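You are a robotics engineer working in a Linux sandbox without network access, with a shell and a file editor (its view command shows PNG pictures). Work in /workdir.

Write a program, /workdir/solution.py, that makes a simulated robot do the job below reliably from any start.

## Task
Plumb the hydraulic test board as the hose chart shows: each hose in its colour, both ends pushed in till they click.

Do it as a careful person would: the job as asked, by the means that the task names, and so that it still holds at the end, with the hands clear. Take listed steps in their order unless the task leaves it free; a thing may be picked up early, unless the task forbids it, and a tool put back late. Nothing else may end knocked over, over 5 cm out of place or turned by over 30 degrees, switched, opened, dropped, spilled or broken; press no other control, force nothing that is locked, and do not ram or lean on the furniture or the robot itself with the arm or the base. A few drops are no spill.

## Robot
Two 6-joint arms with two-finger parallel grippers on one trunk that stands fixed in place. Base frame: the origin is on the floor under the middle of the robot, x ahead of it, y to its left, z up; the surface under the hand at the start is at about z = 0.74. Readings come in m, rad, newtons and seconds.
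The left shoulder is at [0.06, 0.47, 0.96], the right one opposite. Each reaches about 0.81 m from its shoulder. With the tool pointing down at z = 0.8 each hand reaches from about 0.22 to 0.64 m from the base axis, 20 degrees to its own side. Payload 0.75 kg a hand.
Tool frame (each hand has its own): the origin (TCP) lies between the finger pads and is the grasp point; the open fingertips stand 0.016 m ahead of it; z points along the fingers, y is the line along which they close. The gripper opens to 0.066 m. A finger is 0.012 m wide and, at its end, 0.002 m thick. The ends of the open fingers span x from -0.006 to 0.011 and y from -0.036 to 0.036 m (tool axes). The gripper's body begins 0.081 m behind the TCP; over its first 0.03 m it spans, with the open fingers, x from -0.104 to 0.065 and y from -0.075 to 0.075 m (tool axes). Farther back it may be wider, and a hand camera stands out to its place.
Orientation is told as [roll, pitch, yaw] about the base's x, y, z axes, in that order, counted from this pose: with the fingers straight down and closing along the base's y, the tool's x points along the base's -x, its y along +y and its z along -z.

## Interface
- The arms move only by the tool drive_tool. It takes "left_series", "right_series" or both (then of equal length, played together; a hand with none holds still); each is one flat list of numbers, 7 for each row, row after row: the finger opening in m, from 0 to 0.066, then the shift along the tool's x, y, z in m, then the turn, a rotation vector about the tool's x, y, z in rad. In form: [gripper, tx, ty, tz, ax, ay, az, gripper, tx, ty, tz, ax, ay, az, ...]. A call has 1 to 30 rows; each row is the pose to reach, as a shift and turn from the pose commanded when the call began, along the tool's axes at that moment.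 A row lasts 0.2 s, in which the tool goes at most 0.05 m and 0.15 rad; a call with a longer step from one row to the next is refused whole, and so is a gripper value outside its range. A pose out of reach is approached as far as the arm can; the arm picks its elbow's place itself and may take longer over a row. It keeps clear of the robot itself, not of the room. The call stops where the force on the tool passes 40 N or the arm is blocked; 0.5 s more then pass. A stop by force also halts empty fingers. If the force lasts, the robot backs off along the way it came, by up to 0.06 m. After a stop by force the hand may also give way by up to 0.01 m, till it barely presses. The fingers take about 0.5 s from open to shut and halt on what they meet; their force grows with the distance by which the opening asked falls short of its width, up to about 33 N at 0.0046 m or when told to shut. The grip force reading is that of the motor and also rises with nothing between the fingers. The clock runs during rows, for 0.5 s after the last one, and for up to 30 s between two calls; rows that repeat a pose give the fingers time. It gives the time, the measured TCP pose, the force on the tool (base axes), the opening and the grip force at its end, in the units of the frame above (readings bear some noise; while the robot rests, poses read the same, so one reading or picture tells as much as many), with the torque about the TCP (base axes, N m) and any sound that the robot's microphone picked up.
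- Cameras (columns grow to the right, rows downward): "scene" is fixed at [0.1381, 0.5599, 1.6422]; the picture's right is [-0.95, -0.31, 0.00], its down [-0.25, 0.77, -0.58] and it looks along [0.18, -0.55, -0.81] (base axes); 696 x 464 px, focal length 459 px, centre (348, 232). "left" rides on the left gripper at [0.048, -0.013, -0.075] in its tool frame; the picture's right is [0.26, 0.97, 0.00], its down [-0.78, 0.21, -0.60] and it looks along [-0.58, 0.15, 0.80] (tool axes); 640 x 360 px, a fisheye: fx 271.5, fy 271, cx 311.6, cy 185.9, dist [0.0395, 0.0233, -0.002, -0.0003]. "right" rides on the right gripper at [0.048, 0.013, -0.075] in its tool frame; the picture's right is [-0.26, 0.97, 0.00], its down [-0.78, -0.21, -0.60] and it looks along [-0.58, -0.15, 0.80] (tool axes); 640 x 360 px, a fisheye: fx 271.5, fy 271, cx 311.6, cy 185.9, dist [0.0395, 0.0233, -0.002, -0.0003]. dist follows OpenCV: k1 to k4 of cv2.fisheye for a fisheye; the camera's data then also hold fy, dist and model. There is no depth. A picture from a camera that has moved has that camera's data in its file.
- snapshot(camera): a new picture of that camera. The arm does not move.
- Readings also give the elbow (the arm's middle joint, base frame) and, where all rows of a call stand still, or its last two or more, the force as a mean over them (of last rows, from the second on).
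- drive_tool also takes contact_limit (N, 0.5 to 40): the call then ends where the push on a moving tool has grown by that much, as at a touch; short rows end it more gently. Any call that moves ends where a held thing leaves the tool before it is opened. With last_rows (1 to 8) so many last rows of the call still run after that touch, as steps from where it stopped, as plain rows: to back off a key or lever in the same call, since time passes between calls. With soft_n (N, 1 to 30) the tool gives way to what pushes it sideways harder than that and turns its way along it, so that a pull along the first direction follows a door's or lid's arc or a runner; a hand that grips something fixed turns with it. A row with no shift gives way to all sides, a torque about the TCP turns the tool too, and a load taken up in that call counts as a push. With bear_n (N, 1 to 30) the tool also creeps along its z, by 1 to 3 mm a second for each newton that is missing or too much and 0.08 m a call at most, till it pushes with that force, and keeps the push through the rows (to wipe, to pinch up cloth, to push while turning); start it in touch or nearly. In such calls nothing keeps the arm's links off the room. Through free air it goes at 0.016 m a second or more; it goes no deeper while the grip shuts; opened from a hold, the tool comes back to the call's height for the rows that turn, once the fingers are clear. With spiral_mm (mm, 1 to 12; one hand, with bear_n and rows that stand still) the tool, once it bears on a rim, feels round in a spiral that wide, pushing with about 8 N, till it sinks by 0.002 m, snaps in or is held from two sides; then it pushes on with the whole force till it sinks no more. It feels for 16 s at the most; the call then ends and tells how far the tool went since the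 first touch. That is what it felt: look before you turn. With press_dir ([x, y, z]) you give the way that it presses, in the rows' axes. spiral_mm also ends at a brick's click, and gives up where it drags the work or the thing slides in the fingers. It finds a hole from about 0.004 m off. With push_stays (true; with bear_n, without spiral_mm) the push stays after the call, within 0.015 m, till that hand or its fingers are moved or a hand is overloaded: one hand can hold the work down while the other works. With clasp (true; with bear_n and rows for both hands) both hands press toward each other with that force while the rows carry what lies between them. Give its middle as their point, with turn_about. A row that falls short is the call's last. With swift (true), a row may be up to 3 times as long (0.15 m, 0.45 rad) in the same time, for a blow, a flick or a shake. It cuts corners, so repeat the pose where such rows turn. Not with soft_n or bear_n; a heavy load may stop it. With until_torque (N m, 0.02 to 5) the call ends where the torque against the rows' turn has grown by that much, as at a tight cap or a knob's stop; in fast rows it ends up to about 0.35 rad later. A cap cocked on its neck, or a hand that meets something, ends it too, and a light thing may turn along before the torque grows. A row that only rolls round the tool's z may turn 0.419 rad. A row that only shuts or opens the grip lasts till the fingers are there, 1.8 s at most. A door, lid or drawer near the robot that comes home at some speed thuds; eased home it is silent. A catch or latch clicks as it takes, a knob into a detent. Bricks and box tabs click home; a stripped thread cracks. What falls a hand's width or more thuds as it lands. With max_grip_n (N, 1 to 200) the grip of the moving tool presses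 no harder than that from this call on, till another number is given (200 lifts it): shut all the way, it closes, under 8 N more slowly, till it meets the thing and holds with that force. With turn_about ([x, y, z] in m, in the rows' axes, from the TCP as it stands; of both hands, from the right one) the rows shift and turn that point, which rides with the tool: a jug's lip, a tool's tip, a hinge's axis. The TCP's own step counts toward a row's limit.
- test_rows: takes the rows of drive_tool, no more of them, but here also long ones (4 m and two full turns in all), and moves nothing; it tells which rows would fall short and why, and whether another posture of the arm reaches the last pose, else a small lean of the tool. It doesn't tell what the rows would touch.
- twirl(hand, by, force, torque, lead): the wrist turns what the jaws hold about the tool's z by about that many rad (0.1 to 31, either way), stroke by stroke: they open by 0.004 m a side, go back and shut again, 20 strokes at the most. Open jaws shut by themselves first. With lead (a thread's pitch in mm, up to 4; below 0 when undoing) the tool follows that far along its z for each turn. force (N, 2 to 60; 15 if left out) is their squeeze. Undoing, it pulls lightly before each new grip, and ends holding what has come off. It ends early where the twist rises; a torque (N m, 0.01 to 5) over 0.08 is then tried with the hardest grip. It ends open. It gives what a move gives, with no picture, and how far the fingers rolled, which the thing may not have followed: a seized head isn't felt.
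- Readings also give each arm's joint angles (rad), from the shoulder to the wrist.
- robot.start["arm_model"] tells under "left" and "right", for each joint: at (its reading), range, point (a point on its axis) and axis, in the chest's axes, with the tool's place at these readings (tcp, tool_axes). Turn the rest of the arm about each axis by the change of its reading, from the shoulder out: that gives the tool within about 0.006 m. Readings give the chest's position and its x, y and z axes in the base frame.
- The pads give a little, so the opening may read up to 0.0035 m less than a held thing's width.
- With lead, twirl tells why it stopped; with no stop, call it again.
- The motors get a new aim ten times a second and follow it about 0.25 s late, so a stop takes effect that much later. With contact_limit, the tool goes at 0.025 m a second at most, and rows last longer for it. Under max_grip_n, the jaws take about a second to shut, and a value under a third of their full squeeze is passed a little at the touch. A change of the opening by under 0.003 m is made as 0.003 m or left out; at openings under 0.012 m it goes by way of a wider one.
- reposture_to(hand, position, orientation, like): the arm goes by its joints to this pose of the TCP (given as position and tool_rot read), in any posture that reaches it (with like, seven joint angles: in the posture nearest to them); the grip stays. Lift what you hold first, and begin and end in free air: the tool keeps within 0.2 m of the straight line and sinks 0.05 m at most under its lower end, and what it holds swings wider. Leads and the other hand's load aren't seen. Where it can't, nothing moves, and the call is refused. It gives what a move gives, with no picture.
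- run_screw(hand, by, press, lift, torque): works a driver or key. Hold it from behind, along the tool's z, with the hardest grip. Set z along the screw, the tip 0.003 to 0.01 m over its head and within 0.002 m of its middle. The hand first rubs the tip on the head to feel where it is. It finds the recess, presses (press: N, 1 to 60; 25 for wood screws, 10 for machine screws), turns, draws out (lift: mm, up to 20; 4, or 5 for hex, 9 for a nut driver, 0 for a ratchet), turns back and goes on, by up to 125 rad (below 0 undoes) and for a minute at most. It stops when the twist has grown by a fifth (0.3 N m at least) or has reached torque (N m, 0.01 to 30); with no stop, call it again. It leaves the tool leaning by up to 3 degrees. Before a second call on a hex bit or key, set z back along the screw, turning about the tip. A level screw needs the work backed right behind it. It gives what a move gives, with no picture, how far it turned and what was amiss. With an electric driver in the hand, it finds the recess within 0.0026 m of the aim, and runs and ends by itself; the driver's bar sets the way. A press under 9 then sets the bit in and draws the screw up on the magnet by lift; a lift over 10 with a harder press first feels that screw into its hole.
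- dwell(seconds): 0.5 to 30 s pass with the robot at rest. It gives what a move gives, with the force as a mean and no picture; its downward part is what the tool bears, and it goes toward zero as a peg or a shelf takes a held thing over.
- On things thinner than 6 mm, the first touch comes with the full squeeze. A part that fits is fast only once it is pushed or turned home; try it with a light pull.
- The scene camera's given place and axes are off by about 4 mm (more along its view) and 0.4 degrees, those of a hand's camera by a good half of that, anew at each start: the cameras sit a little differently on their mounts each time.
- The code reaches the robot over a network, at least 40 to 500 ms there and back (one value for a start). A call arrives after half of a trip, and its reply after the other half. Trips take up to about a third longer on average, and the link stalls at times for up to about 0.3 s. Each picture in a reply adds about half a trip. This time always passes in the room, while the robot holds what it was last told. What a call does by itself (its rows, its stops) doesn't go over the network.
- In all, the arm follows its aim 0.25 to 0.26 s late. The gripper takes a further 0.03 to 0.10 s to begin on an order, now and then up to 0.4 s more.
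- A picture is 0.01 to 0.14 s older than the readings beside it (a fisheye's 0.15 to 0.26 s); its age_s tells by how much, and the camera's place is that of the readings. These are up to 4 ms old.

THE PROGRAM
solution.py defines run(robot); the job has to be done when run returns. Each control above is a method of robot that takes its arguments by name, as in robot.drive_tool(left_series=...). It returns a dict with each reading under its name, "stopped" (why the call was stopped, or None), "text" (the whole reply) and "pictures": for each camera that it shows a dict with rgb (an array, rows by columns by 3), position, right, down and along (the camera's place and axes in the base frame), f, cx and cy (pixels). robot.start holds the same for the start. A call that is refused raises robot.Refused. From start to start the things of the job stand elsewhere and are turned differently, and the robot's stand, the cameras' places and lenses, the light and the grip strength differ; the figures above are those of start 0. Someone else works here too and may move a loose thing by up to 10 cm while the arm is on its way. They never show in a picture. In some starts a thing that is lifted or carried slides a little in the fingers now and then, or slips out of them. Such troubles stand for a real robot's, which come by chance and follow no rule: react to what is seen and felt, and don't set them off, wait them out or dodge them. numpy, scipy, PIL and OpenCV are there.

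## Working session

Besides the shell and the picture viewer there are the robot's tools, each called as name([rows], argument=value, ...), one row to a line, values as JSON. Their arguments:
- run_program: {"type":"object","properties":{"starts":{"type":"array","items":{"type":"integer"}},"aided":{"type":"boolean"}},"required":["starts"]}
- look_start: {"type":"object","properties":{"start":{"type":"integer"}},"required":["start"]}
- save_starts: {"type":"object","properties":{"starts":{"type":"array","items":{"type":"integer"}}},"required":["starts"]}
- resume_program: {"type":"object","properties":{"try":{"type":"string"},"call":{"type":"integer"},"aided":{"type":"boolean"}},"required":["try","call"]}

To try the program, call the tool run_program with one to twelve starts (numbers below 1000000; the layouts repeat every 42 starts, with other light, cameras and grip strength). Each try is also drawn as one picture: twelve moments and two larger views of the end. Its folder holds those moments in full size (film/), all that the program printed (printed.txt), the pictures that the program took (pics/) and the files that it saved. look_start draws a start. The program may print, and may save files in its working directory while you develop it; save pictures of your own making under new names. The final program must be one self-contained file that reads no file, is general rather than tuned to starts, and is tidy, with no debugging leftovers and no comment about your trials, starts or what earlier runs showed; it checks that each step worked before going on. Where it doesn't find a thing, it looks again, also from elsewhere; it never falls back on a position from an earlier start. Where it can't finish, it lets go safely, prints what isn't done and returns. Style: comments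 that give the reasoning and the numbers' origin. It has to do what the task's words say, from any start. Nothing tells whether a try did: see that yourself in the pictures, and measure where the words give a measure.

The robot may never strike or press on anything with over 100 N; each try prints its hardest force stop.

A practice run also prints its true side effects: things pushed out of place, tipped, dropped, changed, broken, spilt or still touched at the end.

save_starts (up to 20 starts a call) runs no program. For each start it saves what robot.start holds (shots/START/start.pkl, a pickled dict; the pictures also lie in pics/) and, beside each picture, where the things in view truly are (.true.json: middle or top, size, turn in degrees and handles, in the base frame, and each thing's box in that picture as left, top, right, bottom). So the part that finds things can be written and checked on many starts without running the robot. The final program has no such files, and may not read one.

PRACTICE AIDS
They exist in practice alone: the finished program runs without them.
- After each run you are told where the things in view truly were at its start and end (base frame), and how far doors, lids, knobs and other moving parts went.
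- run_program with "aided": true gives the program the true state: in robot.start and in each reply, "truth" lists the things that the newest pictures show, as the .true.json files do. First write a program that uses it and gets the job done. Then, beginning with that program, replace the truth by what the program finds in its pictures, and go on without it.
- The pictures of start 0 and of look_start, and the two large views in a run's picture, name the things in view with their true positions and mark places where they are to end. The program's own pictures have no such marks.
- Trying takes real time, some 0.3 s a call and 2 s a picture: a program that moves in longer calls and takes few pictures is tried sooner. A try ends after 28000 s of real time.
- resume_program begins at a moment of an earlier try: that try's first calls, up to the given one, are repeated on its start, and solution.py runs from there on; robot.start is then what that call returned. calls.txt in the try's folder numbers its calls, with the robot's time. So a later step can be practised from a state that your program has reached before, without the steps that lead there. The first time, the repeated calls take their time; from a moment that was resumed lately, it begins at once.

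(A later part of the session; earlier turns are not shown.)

resume_program(try="runs/022_start5", call=27)

```text
start 5: the program ran to its end; ended at 105 s after 32 calls; force stops 0; side effects: none; picture: runs/027_start5/film.png
truly, at the start (base frame, m): red hose middle [0.41, 0.272, 0.743]; red hose end middle [0.264, 0.274, 0.746], turned -90.0 degrees; red hose end middle [0.556, 0.274, 0.746], turned -90.0 degrees; blue hose middle [0.477, -0.221, 0.743]; blue hose end middle [0.331, -0.211, 0.746], turned -93.0 degrees; blue hose end middle [0.623, -0.226, 0.746], turned -93.0 degrees; yellow hose middle [0.38, 0.312, 0.743]; yellow hose end middle [0.233, 0.312, 0.746], turned -91.0 degrees; yellow hose end middle [0.526, 0.308, 0.746], turned -91.0 degrees; yellow hose middle [0.432, -0.268, 0.743]; yellow hose end middle [0.286, -0.264, 0.746], turned -92.0 degrees; yellow hose end middle [0.578, -0.275, 0.746], turned -92.0 degrees; green hose middle [0.519, 0.377, 0.743]; green hose end middle [0.373, 0.392, 0.746], turned -97.0 degrees; green hose end middle [0.665, 0.37, 0.746], turned -93.0 degrees; green hose middle [0.394, -0.152, 0.743]
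truly, at the end (base frame, m): red hose middle [0.41, 0.272, 0.743]; red hose end middle [0.264, 0.274, 0.746], turned -90.0 degrees; red hose end middle [0.556, 0.274, 0.746], turned -90.0 degrees; blue hose middle [0.477, -0.221, 0.743]; blue hose end middle [0.331, -0.211, 0.746], turned -93.0 degrees; blue hose end middle [0.623, -0.226, 0.746], turned -93.0 degrees; yellow hose middle [0.38, 0.312, 0.743]; yellow hose end middle [0.233, 0.312, 0.746], turned -91.0 degrees; yellow hose end middle [0.526, 0.308, 0.746], turned -91.0 degrees; yellow hose middle [0.432, -0.268, 0.743]; yellow hose end middle [0.286, -0.264, 0.746], turned -92.0 degrees; yellow hose end middle [0.578, -0.275, 0.746], turned -92.0 degrees; green hose middle [0.519, 0.377, 0.743]; green hose end middle [0.373, 0.392, 0.746], turned -97.0 degrees; green hose end middle [0.665, 0.37, 0.746], turned -93.0 degrees; green hose middle [0.394, -0.152, 0.743]
```

resume_program(try="runs/022_start0", call=27)

```text
start 0: the program ran to its end; ended at 118 s after 32 calls; force stops 0; side effects: none; picture: runs/028_start0/film.png
truly, at the start (base frame, m): red hose middle [0.396, 0.22, 0.743]; red hose end middle [0.249, 0.219, 0.746], turned -89.0 degrees; red hose end middle [0.542, 0.225, 0.746], turned -89.0 degrees; blue hose middle [0.411, -0.287, 0.743]; blue hose end middle [0.265, -0.282, 0.746], turned -91.0 degrees; blue hose end middle [0.558, -0.289, 0.746], turned -91.0 degrees; yellow hose middle [0.399, 0.265, 0.743]; yellow hose end middle [0.253, 0.259, 0.746], turned -89.0 degrees; yellow hose end middle [0.546, 0.267, 0.746], turned -88.0 degrees; yellow hose middle [0.416, -0.337, 0.743]; yellow hose end middle [0.27, -0.341, 0.746], turned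 -89.0 degrees; yellow hose end middle [0.562, -0.337, 0.746], turned -89.0 degrees; green hose middle [0.461, 0.29, 0.743]; green hose end middle [0.315, 0.306, 0.746], turned -96.0 degrees; green hose end middle [0.606, 0.278, 0.746], turned -96.0 degrees; green hose middle [0.379, -0.196, 0.743]
truly, at the end (base frame, m): red hose middle [0.396, 0.22, 0.743]; red hose end middle [0.249, 0.219, 0.746], turned -89.0 degrees; red hose end middle [0.542, 0.225, 0.746], turned -89.0 degrees; blue hose middle [0.411, -0.287, 0.743]; blue hose end middle [0.265, -0.282, 0.746], turned -91.0 degrees; blue hose end middle [0.558, -0.289, 0.746], turned -91.0 degrees; yellow hose middle [0.399, 0.265, 0.743]; yellow hose end middle [0.253, 0.259, 0.746], turned -89.0 degrees; yellow hose end middle [0.546, 0.267, 0.746], turned -88.0 degrees; yellow hose middle [0.416, -0.337, 0.743]; yellow hose end middle [0.27, -0.341, 0.746], turned -89.0 degrees; yellow hose end middle [0.562, -0.337, 0.746], turned -89.0 degrees; green hose middle [0.461, 0.29, 0.743]; green hose end middle [0.315, 0.306, 0.746], turned -96.0 degrees; green hose end middle [0.606, 0.278, 0.746], turned -96.0 degrees; green hose middle [0.379, -0.196, 0.743]
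```

```bash
cd /workdir; cat runs/027*/log.txt runs/028*/log.txt
```

```text
27 0s [ 1.0743  0.7892  0.9899  0.0275  1.1899 -1.3771]
29 71s first 10 mean px [ 0.49 -0.17] along joint [-0.3 -0.8 -0.8 -0.4 -1.   2.7] read [ 5.1  6.6 -9.9 -4.   6.2  5.1] 0.2340
30 71s again 10 mean px [ 0.29 -0.08] along joint [-0.3 -0.5 -0.4 -0.4 -0.6  0.7] read [  5.1   6.5 -10.1  -4.1   6.3   5.1] 0.2280
31 71s again 10 mean px [ 0.18 -0.1 ] along joint [-0.2 -0.4 -0.3 -0.2 -0.4  0.4] read [  5.1   6.9 -10.9  -4.1   6.4   5. ] 0.2460
33 74s j0 -1 11 mean px [ 0.5  -0.11] along joint [-0.4 -0.8 -0.8 -0.7 -1.1 -0. ] read [-0.5  5.4 -5.4 -2.3  2.3 -3.5] 0.2360
34 74s    again 11 mean px [ 0.47 -0.09] along joint [-0.4 -0.8 -0.7 -0.7 -1.  -0. ] read [-0.5  5.6 -6.1 -2.3  2.9 -3.5] 0.2440
36 77s j0 +1 10 mean px [0.43 0.11] along joint [-0.5 -0.4 -0.4 -1.1 -0.7  1.5] read [ 2.8  3.8  3.1 -1.5 -6.7  6.3] 0.2310
37 77s    again 10 mean px [0.39 0.16] along joint [-0.6 -0.3 -0.3 -1.2 -0.6  1.5] read [ 2.8  3.9  2.5 -1.6 -6.2  6.4] 0.2390
39 80s j1 +1 10 mean px [ 0.13 -0.17] along joint [-0.1 -0.5 -0.4 -0.  -0.4 -0.3] read [ 1.1 -3.8 -2.2 -3.2  1.8  3.8] 0.2490
41 83s j1 -1 11 mean px [0.48 0.27] along joint [-0.8 -0.4 -0.4 -1.7 -0.6  0.7] read [ 1.3  9.8  6.4 -1.1 -1.1  1.7] 0.2300
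43 85s j2 -1 10 mean px [0.03 0.34] along joint [-0.5  0.2  0.3 -1.1  0.4  1.3] read [ 0.   4.9 -9.  -0.8 -0.3 -2.2] 0.2210
45 88s j2 +1 10 mean px [ 0.59 -0.31] along joint [-0.2 -1.  -1.  -0.3 -1.5  1.3] read [-0.3  2.4 -4.8 -1.8 -0.3  3.7] 0.2440
47 91s j3 -1 11 mean px [ 0.26 -0.12] along joint [-0.2 -0.6 -0.5 -0.4 -0.6 -0. ] read [-0.8  2.6 -2.9 -2.2  3.  -1.2] 0.2450
49 93s j3 +1 11 mean px [1.48 2.31] along joint [-3.5  0.8  0.2 -8.  -0.6  3.1] read [-0.3  1.  -4.3 -2.5  4.1  1. ] 0.2350
51 96s j4 -1 11 mean px [0.7 0.6] along joint [-1.2 -0.2 -0.4 -2.7 -0.8  0.7] read [-0.4 -0.5 -5.7 -2.8  6.   0.6] 0.2360
52 96s    again 11 mean px [0.49 0.22] along joint [-0.7 -0.4 -0.4 -1.4 -0.8  0.2] read [-0.4 -0.5 -6.  -2.7  6.4  0.6] 0.2340
54 99s j4 +1 11 mean px [ 0.2  -0.02] along joint [-0.3 -0.5 -0.3 -0.6 -0.4 -0.3] read [-0.8 -0.4  7.8 -1.6 -0.8 -1. ] 0.2240
55 99s    again 11 mean px [ 0.2  -0.07] along joint [-0.2 -0.5 -0.4 -0.4 -0.4 -0.4] read [-0.9 -0.6  7.8 -1.6 -0.4 -1. ] 0.2420
57 102s j5 -1 10 mean px [ 0.44 -0.11] along joint [-0.3 -0.7 -0.7 -0.6 -1.   1.1] read [-0.5 -2.5 -5.2  0.7  9.2 -1.2] 0.2330
59 105s j5 +1 11 mean px [0.68 0.11] along joint [-0.7 -0.6 -0.8 -1.5 -1.3  0.3] read [-0.7  3.7  4.7 -1.   0.3  0.5] 0.2460
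59 105s real 81 cpu 1
27 0s [-1.0084  0.5223  1.4724 -0.0444  0.9767  1.4567]
29 76s first 9 mean px [-0.56  0.41] along joint [ 0.7  0.1 -0.3  1.1 -0.8 -5.8] read [-5.8  0.6  4.5  6.8 -4.8 -8.7] 0.2270
30 76s again 9 mean px [-0.53  0.32] along joint [ 0.6  0.1 -0.3  0.7 -0.8 -5.6] read [-5.7  0.4  4.5  6.9 -5.  -8.7] 0.2430
31 76s again 9 mean px [-0.56  0.39] along joint [ 0.7  0.2 -0.3  1.  -0.8 -5.8] read [-5.8  0.5  4.2  6.9 -5.1 -8.7] 0.2330
33 80s j0 -1 10 mean px [-0.18  0.4 ] along joint [ 0.5  0.5  0.2  0.5  0.1 -5.1] read [-5.6  2.4 -4.4  8.4  6.  -5.2] 0.2260
34 80s    again 10 mean px [-0.1   0.32] along joint [ 0.4  0.5  0.2  0.2  0.3 -4.9] read [-5.5  2.5 -4.6  8.5  6.  -5.2] 0.2260
36 84s j0 +1 10 mean px [-0.17  0.08] along joint [ 0.   0.3 -0.  -0.6 -0.2 -5.1] read [-1.6  1.   5.8  3.1  0.3  3.2] 0.2160
37 84s    again 9 mean px [-0.1  -0.03] along joint [-0.1  0.2 -0.  -0.9 -0.1 -5. ] read [-1.7  0.7  5.9  3.2  0.3  3.1] 0.2430
39 88s j1 +1 10 mean px [-0.54  0.53] along joint [ 0.9  0.3 -0.1  1.2 -0.5 -6.1] read [-2.5 -0.7  0.1  4.9 -6.2 -6.5] 0.2160
41 91s j1 -1 10 mean px [-0.39  0.16] along joint [ 0.3  0.1 -0.2 -0.  -0.6 -5. ] read [-1.1  6.3 -4.5  2.9  6.8  3.7] 0.2260
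43 94s j2 -1 10 mean px [-0.41  0.24] along joint [ 0.4  0.2 -0.2  0.2 -0.6 -5.5] read [-1.2  2.5 -3.4  6.2  0.3 -9.9] 0.2150
45 98s j2 +1 10 mean px [-0.44  0.02] along joint [ 0.2 -0.2 -0.4 -0.4 -0.8 -5.7] read [-1.2  1.4  7.8  4.1 -8.4  4.7] 0.2350
47 101s j3 -1 10 mean px [-0.36  0.37] along joint [ 0.5  0.4 -0.   0.5 -0.3 -5.6] read [-2.9  0.1 -6.3  8.6  7.5 -8. ] 0.2280
49 104s j3 +1 9 mean px [-0.33  0.19] along joint [ 0.3  0.2 -0.1  0.1 -0.4 -5.3] read [-2.8 -0.7  8.9  7.6 -6.5  0.4] 0.2250
51 107s j4 -1 9 mean px [-0.47  0.66] along joint [ 1.   0.6  0.   1.7 -0.4 -6. ] read [-2.9 -2.6 -6.4  4.3  0.4 -1.7] 0.2150
52 107s    again 9 mean px [-0.45  0.57] along joint [ 0.8  0.5 -0.   1.4 -0.4 -5.8] read [-2.8 -3.  -6.5  4.5  0.2 -1.8] 0.2150
54 111s j4 +1 10 mean px [-0.36  0.13] along joint [ 0.3  0.  -0.2 -0.1 -0.5 -5.3] read [-2.8  7.2  4.2  5.4  0.7  0.4] 0.2210
55 111s    again 10 mean px [-0.44  0.12] along joint [ 0.3 -0.1 -0.3 -0.1 -0.7 -5.4] read [-2.9  7.1  4.9  5.6  0.5  0.2] 0.2280
57 114s j5 -1 10 mean px [-0.31  0.51] along joint [ 0.7  0.6  0.1  0.9 -0.1 -5.3] read [-3.   4.  -2.1  8.4  4.6 -8.6] 0.2440
59 118s j5 +1 10 mean px [-0.43  0.53] along joint [ 0.8  0.5 -0.   1.  -0.3 -5.7] read [-2.9  2.5  9.   4.9 -8.6 -6.4] 0.2440
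59 118s real 102 cpu 1
```

```bash
cd /workdir; ls; ls src dev; wc -l src/*.py dev/*.py; cat src/10_geometry.py src/20_board.py
```

```text
__pycache__
dev
pics
runs
shots
solution.py
src
start0
v
dev:
ba0.py
base0.py
cal3.pkl
e1.py
e2.py
e3.py
e4.py
e5.py
fit0.py
fit1.py
geo.py
harness.py
kin0.py
lib.py
mk.sh
mont.py
queue.txt
ring0.py
t.py
t2.py
t3.py
t4.py
t5.py
trials.txt
x.py
x1.py
x2.py
x3.py
x3_spiral.py
x4.py
x5.py
x6.py
x7.py
x8.py
xc.py
xd.py

src:
10_geometry.py
20_board.py
30_view.py
40_plugs.py
50_arm.py
55_calibration.py
60_room.py
70_hand.py
   128 src/10_geometry.py
    44 src/20_board.py
   206 src/30_view.py
   161 src/40_plugs.py
   184 src/50_arm.py
    55 src/55_calibration.py
   136 src/60_room.py
   205 src/70_hand.py
    25 dev/ba0.py
    64 dev/base0.py
    13 dev/e1.py
    13 dev/e2.py
    18 dev/e3.py
    41 dev/e4.py
    35 dev/e5.py
    43 dev/fit0.py
    31 dev/fit1.py
    41 dev/geo.py
    61 dev/harness.py
    37 dev/kin0.py
    49 dev/lib.py
    16 dev/mont.py
    69 dev/ring0.py
    24 dev/t.py
    26 dev/t2.py
    28 dev/t3.py
     9 dev/t4.py
    22 dev/t5.py
    34 dev/x.py
    31 dev/x1.py
    30 dev/x2.py
    12 dev/x3.py
    22 dev/x3_spiral.py
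    61 dev/x4.py
     7 dev/x5.py
     9 dev/x6.py
    16 dev/x7.py
    15 dev/x8.py
    66 dev/xc.py
    25 dev/xd.py
  2112 total
import copy
import itertools

import cv2
import numpy as np
from scipy.spatial.transform import Rotation
from scipy.special import erf

UP = np.array([0.0, 0.0, 1.0])
DOWN = -UP
DEG = np.pi / 180


def unit(v):
    v = np.asarray(v, float)
    return v / (np.linalg.norm(v, axis=-1, keepdims=True) + 1e-12)


def norm(v):
    return np.linalg.norm(v, axis=-1)


def dot(a, b):
    return np.sum(a * b, axis=-1)


def turn(vector):
    """Rotation matrix of a rotation vector."""
    return cv2.Rodrigues(np.asarray(vector, float))[0]


def turn_vector(matrix):
    return Rotation.from_matrix(matrix).as_rotvec()


def about(axis, angle):
    """Rotation matrices about x (0), y (1) or z (2), for one angle or an array of them."""
    angle = np.asarray(angle, float)
    m = np.zeros(angle.shape + (3, 3))
    i, j = (axis + 1) % 3, (axis + 2) % 3
    m[..., axis, axis] = 1
    m[..., i, i] = m[..., j, j] = np.cos(angle)
    m[..., j, i] = np.sin(angle)
    m[..., i, j] = -m[..., j, i]
    return m


def heading(angle):
    angle = np.asarray(angle, float)
    return np.stack([np.cos(angle), np.sin(angle), 0 * angle], -1)


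def azimuth(v):
    return np.arctan2(v[..., 1], v[..., 0])


def leaning(direction, lean):
    """Tool axes that point `lean` off the vertical toward azimuth `direction`, camera side low."""
    return about(2, direction) @ about(1, -lean) @ TOOL_DOWN


def robust_fit(residuals, x, rounds=4, scale=1.5):
    """Gauss-Newton with Cauchy weights; residuals come in units of their own scatter."""
    x = np.array(x, float)
    for _ in range(rounds):
        r = residuals(x)
        jac = np.stack([(residuals(x + 1e-6 * e) - r) / 1e-6 for e in np.eye(len(x))], 1)
        step = np.linalg.lstsq(jac, -r, rcond=None)[0] if np.median(np.abs(r)) > 3 * scale else 0 * x
        for _ in range(4):
            w = 1 / (1 + ((r + jac @ step) / scale) ** 2)
            step = -np.linalg.solve(jac.T @ (jac * w[:, None]) + 1e-6 * np.eye(len(x)), jac.T @ (w * r))
        x += step
    return x


# ------------------------------------------------------------------ arm kinematics
# Link sizes and joint ranges are those of robot.start["arm_model"].  The wrist's three axes
# meet in a point, so the inverse is in closed form.  Joints here: yaw, shoulder, elbow,
# forearm roll, wrist pitch, tool roll, counted in the right arm's sense for both arms.

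TOOL_DOWN = np.diag([-1.0, 1.0, -1.0])
TOOL_IN_WRIST = np.array([[0.0, 0, 1], [0, 1, 0], [-1, 0, 0]])
UPPER_ARM, UPPER_ARM_KINK = np.hypot(0.06, 0.3), np.arctan2(0.06, 0.3)
FOREARM, HAND = 0.3, 0.1997
JOINT_MIN = np.array([-3.054, -1.815, 0.035, -3.054, -1.833, -3.054])
JOINT_MAX = np.array([3.054, 1.222, 3.107, 3.054, 2.199, 3.054])


def chain(shoulder, q):
    """Elbow, wrist, TCP and tool axes for joint angles q (..., 6)."""
    q = np.asarray(q, float)
    yaw = about(2, q[..., 0])
    elbow = shoulder + UPPER_ARM * (yaw @ about(1, q[..., 1] + UPPER_ARM_KINK))[..., 2]
    fore = yaw @ about(1, q[..., 1] + q[..., 2] - np.pi / 2)
    wrist = elbow + FOREARM * fore[..., 0]
    axes = fore @ about(0, q[..., 3]) @ about(1, q[..., 4]) @ about(0, q[..., 5]) @ TOOL_IN_WRIST
    return elbow, wrist, wrist + HAND * axes[..., 2], axes


def inverse(shoulder, position, axes):
    """Both wrist postures (..., 2, 6) for a tool pose, elbow up; NaN where it is out of reach."""
    w = position - HAND * axes[..., 2] - shoulder
    out, far = np.hypot(w[..., 0], w[..., 1]), norm(w)
    with np.errstate(invalid="ignore"):
        upper = np.arctan2(out, w[..., 2]) - np.arccos(
            (UPPER_ARM ** 2 + far ** 2 - FOREARM ** 2) / (2 * UPPER_ARM * far))
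    fore = np.arctan2(out - UPPER_ARM * np.sin(upper), w[..., 2] - UPPER_ARM * np.cos(upper))
    yaw, lift = azimuth(w), upper - UPPER_ARM_KINK
    m = np.swapaxes(about(2, yaw) @ about(1, fore - np.pi / 2), -1, -2) @ axes @ TOOL_IN_WRIST.T
    pitch = np.arccos(np.clip(m[..., 0, 0], -1, 1))
    return np.stack([np.stack([yaw, lift, fore - lift, np.arctan2(s * m[..., 1, 0], -s * m[..., 2, 0]),
                               s * pitch, np.arctan2(s * m[..., 0, 1], s * m[..., 0, 2])], -1)
                     for s in (1, -1)], -2)


def nearest_posture(shoulder, position, axes, like):
    """The posture for one pose that continues from `like` (angles may run past +-pi)."""
    both = like + (inverse(shoulder, position, axes) - like + np.pi) % (2 * np.pi) - np.pi
    return both[np.argmin(np.nan_to_num(np.abs(both - like).sum(-1), nan=99))]


def jacobian(shoulder, q):
    """TCP velocity (rows 0-2) and spin (rows 3-5) for unit speed of each joint."""
    elbow, wrist, tcp, axes = chain(shoulder, q)
    yaw = about(2, q[0])
    rolled = yaw @ about(1, q[1] + q[2] - np.pi / 2) @ about(0, q[3])
    hinges = np.array([UP, yaw[:, 1], yaw[:, 1], rolled[:, 0], rolled[:, 1], axes[:, 2]])
    return np.r_[np.cross(hinges, tcp - np.array([shoulder, shoulder, elbow, wrist, wrist, wrist])).T, hinges.T]


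# ------------------------------------------------------------------ the job
# Board frame: origin under the middle of the manifold's row of ports, x away from the robot,
# y along the row, z as in the base frame.  The sizes are the board's own, measured from
# calibrated hand-camera pictures; where the board stands is found anew in each run.

TABLE_Z, PLATE_Z, PORT_Z = 0.74, 0.748, 0.78
PORTS = {name: (0.0, 0.038 * (3.5 - i)) for i, name in enumerate("PT123456")}
PORTS.update({"pump": (0.110, 0.130), "tank": (0.180, 0.105),
              "boom base": (0.085, 0.035), "boom rod": (0.155, 0.035),
              "stick base": (0.085, -0.045), "stick rod": (0.155, -0.045),
              "bucket base": (0.085, -0.125), "bucket rod": (0.155, -0.125)})
PORT_NAMES = list(PORTS)
PORT_POINTS = np.array([(*xy, PORT_Z) for xy in PORTS.values()])
RING_INNER, RING_OUTER = 0.0045, 0.0075     # the brass ring round each port

# The hose chart, from left to right.
CHART = [("red", "P", "pump"), ("blue", "T", "tank"),
         ("yellow", "1", "boom base"), ("yellow", "2", "boom rod"),
         ("green", "3", "stick base"), ("green", "4", "stick rod"),
         ("white", "5", "bucket base"), ("white", "6", "bucket rod")]

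# A plug, by distance back from its tip: steel nipple, brass hexagon collar, coloured
# hexagon body, taper.  The hexagons' radii are to their corners.
NIPPLE_END, COLLAR_END, BODY_END, PLUG_LENGTH = 0.009, 0.014, 0.0305, 0.036
NIPPLE_R, COLLAR_R, BODY_R, HOSE_R = 0.0025, 0.007, 0.0063, 0.002
HOSE_LENGTH = 0.257                         # between the two plugs


class Board:
    def __init__(self):
        self.place = np.array([0.34, 0.0, 0.0])     # x, y, yaw; a first guess of where to look

    def to_base(self, points, place=None):
        x, y, yaw = self.place if place is None else place
        return np.asarray(points, float) @ about(2, yaw).T + [x, y, 0]

    def from_base(self, points):
        x, y, yaw = self.place
        return (np.asarray(points, float) - [x, y, 0]) @ about(2, yaw)

    def port(self, name):
        return self.to_base((*PORTS[name], PORT_Z))
```

```bash
cd /workdir; cat src/30_view.py src/40_plugs.py
```

```text
# ------------------------------------------------------------------ pictures

def ramp(x, zero, one):
    return np.clip((x - zero) / (one - zero), 0, 1)


class View:
    """One hand-camera picture and the place it was taken from."""

    def __init__(self, picture):
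        self.rgb = np.asarray(picture["rgb"])
        self.position = np.array(picture["position"], float)
        u, _, vt = np.linalg.svd(np.array([picture["right"], picture["down"], picture["along"]], float).T)
        self.axes = u @ vt
        self.focal = np.array([picture["f"], picture.get("fy", picture["f"])], float)
        self.centre = np.array([picture["cx"], picture["cy"]], float)
        self.lens = [float(k) for k in picture["dist"]]
        self.free = np.ones(self.rgb.shape[:2], np.float32)     # 0 where the fingers hide the view
        self.gains = np.ones(3)
        self.maps = {}

    def placed(self, position, axes):
        other = copy.copy(self)
        other.position, other.axes = position, axes
        return other

    def stretch(self, angle):
        a, k = angle * angle, self.lens
        return 1 + a * (k[0] + a * (k[1] + a * (k[2] + a * k[3])))

    def project(self, points):
        q = ((points - self.position) @ self.axes).astype(np.result_type(points, np.float32))
        r = np.hypot(q[..., 0], q[..., 1]) + 1e-9
        angle = np.arctan2(r, q[..., 2])
        return self.centre + self.focal * q[..., :2] * (angle * self.stretch(angle) / r)[..., None]

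    def rays(self, pixels):
        xy = (np.asarray(pixels, float) - self.centre) / self.focal
        angle = bent = norm(xy) + 1e-9
        for _ in range(8):
            angle = bent / self.stretch(angle)
        return np.concatenate([xy * (np.sin(angle) / bent)[..., None], np.cos(angle)[..., None]], -1) @ self.axes.T

    def on_level(self, pixels, z):
        rays = self.rays(pixels)
        return self.position + rays * ((z - self.position[2]) / np.minimum(rays[..., 2], -1e-3))[..., None]

    def read(self, image, pixels):
        """Bilinear samples of an image at pixels of any shape; zero outside it."""
        flat = pixels.reshape(-1, 2).astype(np.float32)
        padded = np.zeros((-(-len(flat) // 512) * 512, 2), np.float32)
        padded[:len(flat)] = flat
        values = cv2.remap(image, padded.reshape(-1, 512, 2), None, cv2.INTER_LINEAR)
        return values.reshape(len(padded), -1)[:len(flat)].reshape(pixels.shape[:-1] + image.shape[2:])

    def sees(self, points):
        return self.read(self.free, self.project(points))

    def hide_fingers(self, opening, tcp, axes):
        h, w = self.free.shape
        # The lens draws a circle of about 315 px radius; the corners outside it are black.
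        self.free = (np.hypot(*np.meshgrid(np.arange(w) - w / 2, np.arange(h) - h / 2)) < 312).astype(np.float32)
        for side in (-1, 1):
            for piece in finger_pieces(opening, side):
                a, b = piece[:, None, None], piece[None, :, None]
                edges = (a + (b - a) * np.linspace(0, 1, 5)[:, None]).reshape(-1, 3)
                outline = cv2.convexHull(np.round(self.project(tcp + edges @ axes.T)).astype(np.int32))
                cv2.fillConvexPoly(self.free, outline, 0)

    def balanced(self):
        if "rgb" not in self.maps:
            self.maps["rgb"] = cv2.GaussianBlur(self.rgb.astype(np.float32), (0, 0), 0.6) * np.float32(self.gains / 255)
        return self.maps["rgb"]

    def lab(self):
        if "lab" not in self.maps:
            self.maps["lab"] = cv2.cvtColor(np.clip(self.balanced(), 0, 1), cv2.COLOR_RGB2Lab)
        return self.maps["lab"]

    def colour(self, name):
        """How well each pixel fits a material, 0 to 1.  Hue and saturation carry the decision,
        since the faces of one plug differ by a factor of three in brightness."""
        if name not in self.maps:
            hue, sat, value = cv2.split(cv2.cvtColor(self.balanced() + 0.02, cv2.COLOR_RGB2HSV))

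            def near(middle, full, none):
                return ramp(np.abs((hue - middle + 180) % 360 - 180), none, full)

            lit = ramp(value, 0.08, 0.16)
            self.maps[name] = {
                "red": lambda: near(0, 12, 24) * ramp(sat, 0.25, 0.45) * lit,
                "blue": lambda: near(224, 18, 35) * ramp(sat, 0.35, 0.55) * lit,
                "green": lambda: near(132, 25, 50) * ramp(sat, 0.22, 0.4) * lit,
                "yellow": lambda: near(48, 8, 16) * ramp(sat, 0.42, 0.62) * lit,
                "white": lambda: ramp(sat, 0.27, 0.15) * ramp(value, 0.25, 0.45),
                # A collar face that mirrors a lamp is pale and very bright.
                "brass": lambda: near(46, 16, 28) * np.maximum(
                    ramp(sat, 0.35, 0.58) * lit, ramp(value, 0.85, 0.98) * ramp(sat, 0.08, 0.2)),
                "steel": lambda: ramp(sat, 0.38, 0.2),
            }[name]().astype(np.float32)
        return self.maps[name]


def finger_pieces(opening, side):
    """Convex pieces of one finger in the tool frame, from sections (z, x from, x to, thickness)."""
    rings = [np.array([(x, side * (opening / 2 + y), z) for x in (x0, x1) for y in (0, thick)])
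             for z, x0, x1, thick in FINGER_SECTIONS]
    return [np.r_[a, b] for a, b in zip(rings, rings[1:])]


FINGER_SECTIONS = [(0.0155, -0.002, 0.009, 0.002), (-0.03, -0.0095, 0.02, 0.019),
                   (-0.04, -0.011, 0.022, 0.036), (-0.075, -0.016, 0.024, 0.042)]


# ------------------------------------------------------------------ ports

def level_patch(view, centre, half, step):
    """Brassiness of the picture, laid out on the level of the ports round `centre`."""
    if "ring" not in view.maps:
        # Green less blue is high on brass, and near zero or below on all that surrounds a port.
        g, b = view.rgb[..., 1].astype(np.float32), view.rgb[..., 2].astype(np.float32)
        view.maps["ring"] = (g - b) / (g + b + 40)
    span = step * np.arange(-half, half + 1)
    pixels = view.project(centre + np.stack([*np.meshgrid(span, span), np.zeros((len(span),) * 2)], -1))
    return view.read(view.maps["ring"], pixels), view.read(view.free, pixels)


def ring_pattern(step, blur):
    half = round((RING_OUTER + 0.0021) / step)
    r = step * np.hypot(*np.mgrid[-half:half + 1, -half:half + 1])
    return (erf((r - RING_INNER) / blur) - erf((r - RING_OUTER) / blur)).astype(np.float32) / 2, half


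def find_rings(view, middle):
    """All ring-like spots on the level of the ports, best first."""
    step, half = 0.001, 330
    patch, free = level_patch(view, middle, half, step)
    pattern, n = ring_pattern(step, 0.0014)
    fit = cv2.matchTemplate(patch, pattern, cv2.TM_CCOEFF_NORMED)
    zero_mean = pattern - pattern.mean()
    depth = cv2.matchTemplate(patch, zero_mean / (zero_mean ** 2).sum(), cv2.TM_CCORR)
    fit[(depth < 0.04) | (free[n:-n, n:-n] < 0.5)] = 0
    rows, cols = np.nonzero((fit == cv2.dilate(fit, np.ones((11, 11)))) & (fit > 0.55))
    best = np.argsort(-fit[rows, cols])[:40]
    return middle + step * np.c_[cols[best] + n - half, rows[best] + n - half, 0 * best]


def measure_rings(view, ports, reach):
    """Indices and pixels of the ports' rings that show within `reach` of where they should."""
    step = 0.0004
    pattern, n = ring_pattern(step, 0.001)
    half = n + round(reach / step)
    indices, pixels = [], []
    for k, port in enumerate(ports):
        offset = view.position - port
        # Skip rings that are under about 3 px deep in the picture.
        if offset[2] <= 0 or dot(offset, offset) / offset[2] > 0.75:
            continue
        patch, free = level_patch(view, port, half, step)
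        fit = cv2.matchTemplate(patch, pattern, cv2.TM_CCOEFF_NORMED)
        i, j = np.unravel_index(fit.argmax(), fit.shape)
        if fit[i, j] < 0.72 or min(i, j) == 0 or max(i, j) == len(fit) - 1:
            continue
        if free[i:i + 2 * n + 1, j:j + 2 * n + 1][pattern > 0.3].min() < 0.5:
            continue
        fine = [(a - c) / (2 * (a + c - 2 * b)) for a, b, c in (fit[i, j - 1:j + 2], fit[i - 1:i + 2, j])]
        indices.append(k)
        pixels.append(view.project(port + step * np.array([j + fine[0] + n - half, i + fine[1] + n - half, 0])))
    return np.array(indices, int), np.reshape(pixels, (-1, 2))


def resect(view, points, pixels):
    """The view moved so that the points fall on the pixels."""
    def moved(x):
        return view.placed(view.position + x[:3], turn(x[3:]) @ view.axes)

    def residuals(x):
        return np.r_[(moved(x).project(points) - pixels).ravel(), x[:3] / 0.1, x[3:] / 0.3]

    return moved(robust_fit(residuals, np.zeros(6), rounds=6, scale=3))


def recognise_ports(view, ports):
    """Tell which ring is which port while the camera's turn is still up to 10 degrees off.
    Any two rings taken for two ports fix a similarity; the one that explains most rings wins."""
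    rings = find_rings(view, ports.mean(0))
    seen, model = rings[:, 0] + 1j * rings[:, 1], ports[:, 0] + 1j * ports[:, 1]
    guesses = []
    for a, b in itertools.combinations(range(min(len(seen), 14)), 2):
        factor = (seen[a] - seen[b]) / (model[:, None] - model + 1e-9)
        for i, j in zip(*np.nonzero((np.abs(np.log(np.abs(factor))) < 0.3) & (np.abs(np.angle(factor)) < 0.5))):
            miss = np.abs((seen[a] + factor[i, j] * (model - model[i]))[:, None] - seen)
            guesses.append((np.exp(-(miss.min(1) / 0.008) ** 2).sum(), miss.argmin(1), miss.min(1) < 0.012))
    best = np.zeros(0, int), np.zeros((0, 2))
    for _, ring_of, matched in sorted(guesses, key=lambda g: -g[0])[:5]:
        indices, pixels, trial = np.nonzero(matched)[0], view.project(rings[ring_of[matched]]), view
        for reach in (0.008, 0.003):
            if len(indices) >= 4:
                trial = resect(trial, ports[indices], pixels)
                indices, pixels = measure_rings(trial, ports, reach)
        # The manifold's ports alone are evenly spaced and could be miscounted by one.
        if len(indices) > len(best[0]) and (indices >= 8).sum() >= 2:
            best = indices, pixels
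    return best


# ------------------------------------------------------------------ plugs
# A plug is found by laying its outline over the pictures.  The outline is a set of point pairs,
# one just inside and one just outside an edge; a pair counts where the inside has the right
# material and the outside differs from it.

class Plug:
    def __init__(self, tip, axis, score=0.0, roll=0.0):
        self.tip, self.axis, self.score, self.roll = np.array(tip, float), unit(axis), score, roll

    def at(self, back):
        return self.tip - back * self.axis

    @property
    def middle(self):
        return self.at(PLUG_LENGTH / 2)


BODY, BRASS, STEEL = range(3)


def outline_table():
    """Rows: distance from the tip, radius, is it a hexagon, angle round the axis from the line of
    sight, the edge's normal (to the side, toward the tip), material inside, weight, rim or not."""
    rows = []
    for s in (-1, 1):
        side = s * np.pi / 2
        rows += [(b, BODY_R, 1, side, s, 0, BODY, 1, 0) for b in (0.0165, 0.02, 0.0235, 0.027, 0.0297)]
        rows += [(b, r, 0, side, 0.87 * s, -0.5, BODY, 1, 0) for b, r in ((0.0325, 0.0051), (0.0348, 0.0038))]
        rows += [(0.0395, HOSE_R + 0.0002, 0, side, s, 0, BODY, 0.7, 0)]
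        rows += [(b, COLLAR_R, 1, side, s, 0, BRASS, 1, 0) for b in (0.0105, 0.0125)]
        rows += [(b, NIPPLE_R, 0, side, s, 0, STEEL, 1, 0) for b in (0.0035, 0.006)]
        rows += [(COLLAR_END, 0.0064, 0, s * a * DEG, 0, -1, BRASS, 1, 0) for a in (12, 38)]
        rows += [(NIPPLE_END, 0.0066, 0, s * a * DEG, 0, 1, BRASS, 1, 1) for a in (36, 54)]
    rows += [(0.0, 0.0, 0, 0, 0, 1, STEEL, 2, 0)]
    return np.array(rows, np.float32).T


OUTLINE = outline_table()


def outline_fit(view, colour, tips, axes, rolls, blur):
    """Per hypothesis: the weighted sum of good pairs, and of pairs that can be seen at all."""
    back, radius, hexagon, angle, aside, ahead, material, weight, rim = OUTLINE
    sight = view.position - (tips - PLUG_LENGTH / 2 * axes)
    distance = norm(sight)
    sight = sight / distance[:, None]
    facing = dot(sight, axes)
    toward = unit(sight - facing[:, None] * axes)
    across = np.cross(axes, toward)
    # A hexagon looks between 0.87 and 1 times as wide as it is from corner to corner.
    level = unit(np.cross(axes, [0.02, 0.01, 1.0]))
    phase = np.arctan2(dot(np.cross(level, across), axes), dot(level, across)) - rolls
    width = np.cos((phase + np.pi / 6) % (np.pi / 3) - np.pi / 6)
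    r = radius * (1 + hexagon * (width[:, None] - 1))
    # Seen from ahead, the collar's outline is the far rim of its face.
    near = r * np.cos(angle) * np.where((rim > 0) & (facing[:, None] > 0), -1, 1)
    gap = np.maximum(blur, 1.3 * distance / view.focal[0])[:, None] * np.where(material == STEEL, 0.8, 1)
    gap = np.minimum(gap, np.where(material == BODY, 0.004, 0.0025))
    lengthwise = unit(axes - facing[:, None] * sight)

    def mix(*terms):
        return sum(k[..., None].astype(np.float32) * v[:, None].astype(np.float32) for k, v in terms)

    edge = tips[:, None].astype(np.float32) + mix((-back, axes), (near, toward), (r * np.sin(angle), across))
    normal = mix((gap * aside, across), (gap * ahead, lengthwise))
    inside, outside = view.project(edge - normal), view.project(edge + normal)
    key = ("stack", colour)
    if key not in view.maps:
        view.maps[key] = np.dstack([view.colour(colour), view.colour("brass"), view.colour("steel"), view.free])
    a, b = view.read(view.maps[key], inside), view.read(view.maps[key], outside)
    pick = np.arange(len(back)), material.astype(int)
    step = view.read(view.lab(), inside) - view.read(view.lab(), outside)
    contrast = np.sqrt(dot(step, step))
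    right, also = a[:, pick[0], pick[1]], b[:, pick[0], pick[1]]
    good = right * (0.7 * contrast / (contrast + 14) + 0.3 * (1 - also)) / 0.8
    seen = weight * a[..., 3] * ramp(np.abs(facing), 0.97, 0.85)[:, None]
    return (good * seen).sum(1), seen.sum(1)


def plug_scores(views, colour, tips, axes, rolls, blur):
    """About 0.8 for a plug in plain view; what is hidden counts as a middling 0.3."""
    good, seen = np.sum([outline_fit(v, colour, tips, axes, rolls, blur) for v in views], 0)
    whole = OUTLINE[7].sum()
    missing = 0.2 * whole + 0.25 * (len(views) * whole - seen)
    return (good + 0.3 * missing) / (seen + missing)


def refine_plug(views, colour, plug, spread, swing, penalty=None, rounds=12, count=160):
    """Cross-entropy search round `plug`: `spread` in metres, `swing` in radians."""
    rng = np.random.default_rng(0)
    frame = np.linalg.svd(plug.axis[None])[2][1:]
    mean = np.r_[plug.middle, 0, 0, plug.roll]
    cov = np.diag(np.r_[np.ones(3) * spread, swing, swing, 0.4] ** 2)
    floor = np.diag(np.r_[np.ones(3) * 0.0001, 0.004, 0.004, 0.02] ** 2)

    def poses(x):
        axes = unit(plug.axis + x[:, 3:5] @ frame)
        return x[:, :3] + axes * PLUG_LENGTH / 2, axes, x[:, 5]

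    for k in range(rounds):
        x = rng.multivariate_normal(mean, cov + floor, count)
        x[0] = mean
        tips, axes, rolls = poses(x)
        value = plug_scores(views, colour, tips, axes, rolls, max(0.0006, np.max(spread) * 0.7 ** (k + 1)))
        if penalty:
            value = value - penalty(tips, axes)
        best = x[np.argsort(-value)[:count // 7]]
        cov = 0.35 * cov + 0.65 * (best - mean).T @ (best - mean) / len(best)
        mean = best.mean(0)
    tips, axes, rolls = poses(mean[None])
    return Plug(tips[0], axes[0], float(plug_scores(views, colour, tips, axes, rolls, 0.0008)[0]), rolls[0])


def plug_seeds(view, colour, level):
    """Pixels inside patches of the colour that are as thick as a plug and have brass beside them."""
    depth = cv2.distanceTransform((view.colour(colour) * view.free > 0.45).astype(np.uint8), cv2.DIST_L2, 5)
    brass = cv2.distanceTransform((view.colour("brass") < 0.45).astype(np.uint8), cv2.DIST_L2, 5)
    rows, cols = np.nonzero(depth > 1.5)
    pixels = np.c_[cols, rows].astype(float)
    size = norm(view.on_level(pixels, level) - view.position) / view.focal[0]    # metres a pixel
    thick = depth[rows, cols] * size
    keep = np.nonzero((thick > 0.0032) & (brass[rows, cols] * size < 0.016) & (size < 0.0018))[0]
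    seeds = []
    for k in keep[np.argsort(-np.minimum(thick[keep], 0.006) + 0.1 * np.abs(brass[rows, cols] * size - 0.008)[keep])]:
        if depth[rows[k], cols[k]] > 0:
            seeds.append(pixels[k])
            cv2.circle(depth, (int(cols[k]), int(rows[k])), int(0.005 / size[k]), 0, -1)
    return np.reshape(seeds, (-1, 2))


def find_plugs(views, colour, levels, dips, allowed, penalty=None, most=6):
    """Plugs of a colour whose middle is near one of `levels` and that point down by about one
    of `dips`, among the places that `allowed` passes; best first."""
    turns = heading(np.arange(18) * 20 * DEG)
    directions = np.concatenate([np.cos(d) * turns[::1 if d < 1 else 2] + np.sin(d) * DOWN for d in dips])
    points = [v.on_level(plug_seeds(v, colour, np.mean(levels))[:, None], np.array(levels)) for v in views]
    points = np.concatenate([p.reshape(-1, 3) for p in points])
    points = points[allowed(points)][:700] if len(points) else points
    if not len(points):
        return []
    axes = np.tile(directions, (len(points), 1))
    tips = np.repeat(points, len(directions), 0) + 0.022 * axes
    value = np.concatenate([plug_scores(views, colour, tips[k:k + 4000], axes[k:k + 4000], 0.26, 0.0028)
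                            for k in range(0, len(tips), 4000)])
    if penalty:
        value -= penalty(tips, axes)
    found = []
    for _ in range(2 * most):
        k = int(np.argmax(value))
        if value[k] < 0.33:
            break
        plug = refine_plug(views, colour, Plug(tips[k], axes[k]), 0.003, 0.2, penalty, count=120)
        value[(norm(tips - 0.018 * axes - (tips[k] - 0.018 * axes[k])) < 0.012) & (axes @ axes[k] > 0)] = 0
        found.append(plug)
    best = []
    for plug in sorted(found, key=lambda p: -p.score):
        if all(norm(plug.middle - other.middle) > 0.011 for other in best):
            best.append(plug)
    return best[:most]
```

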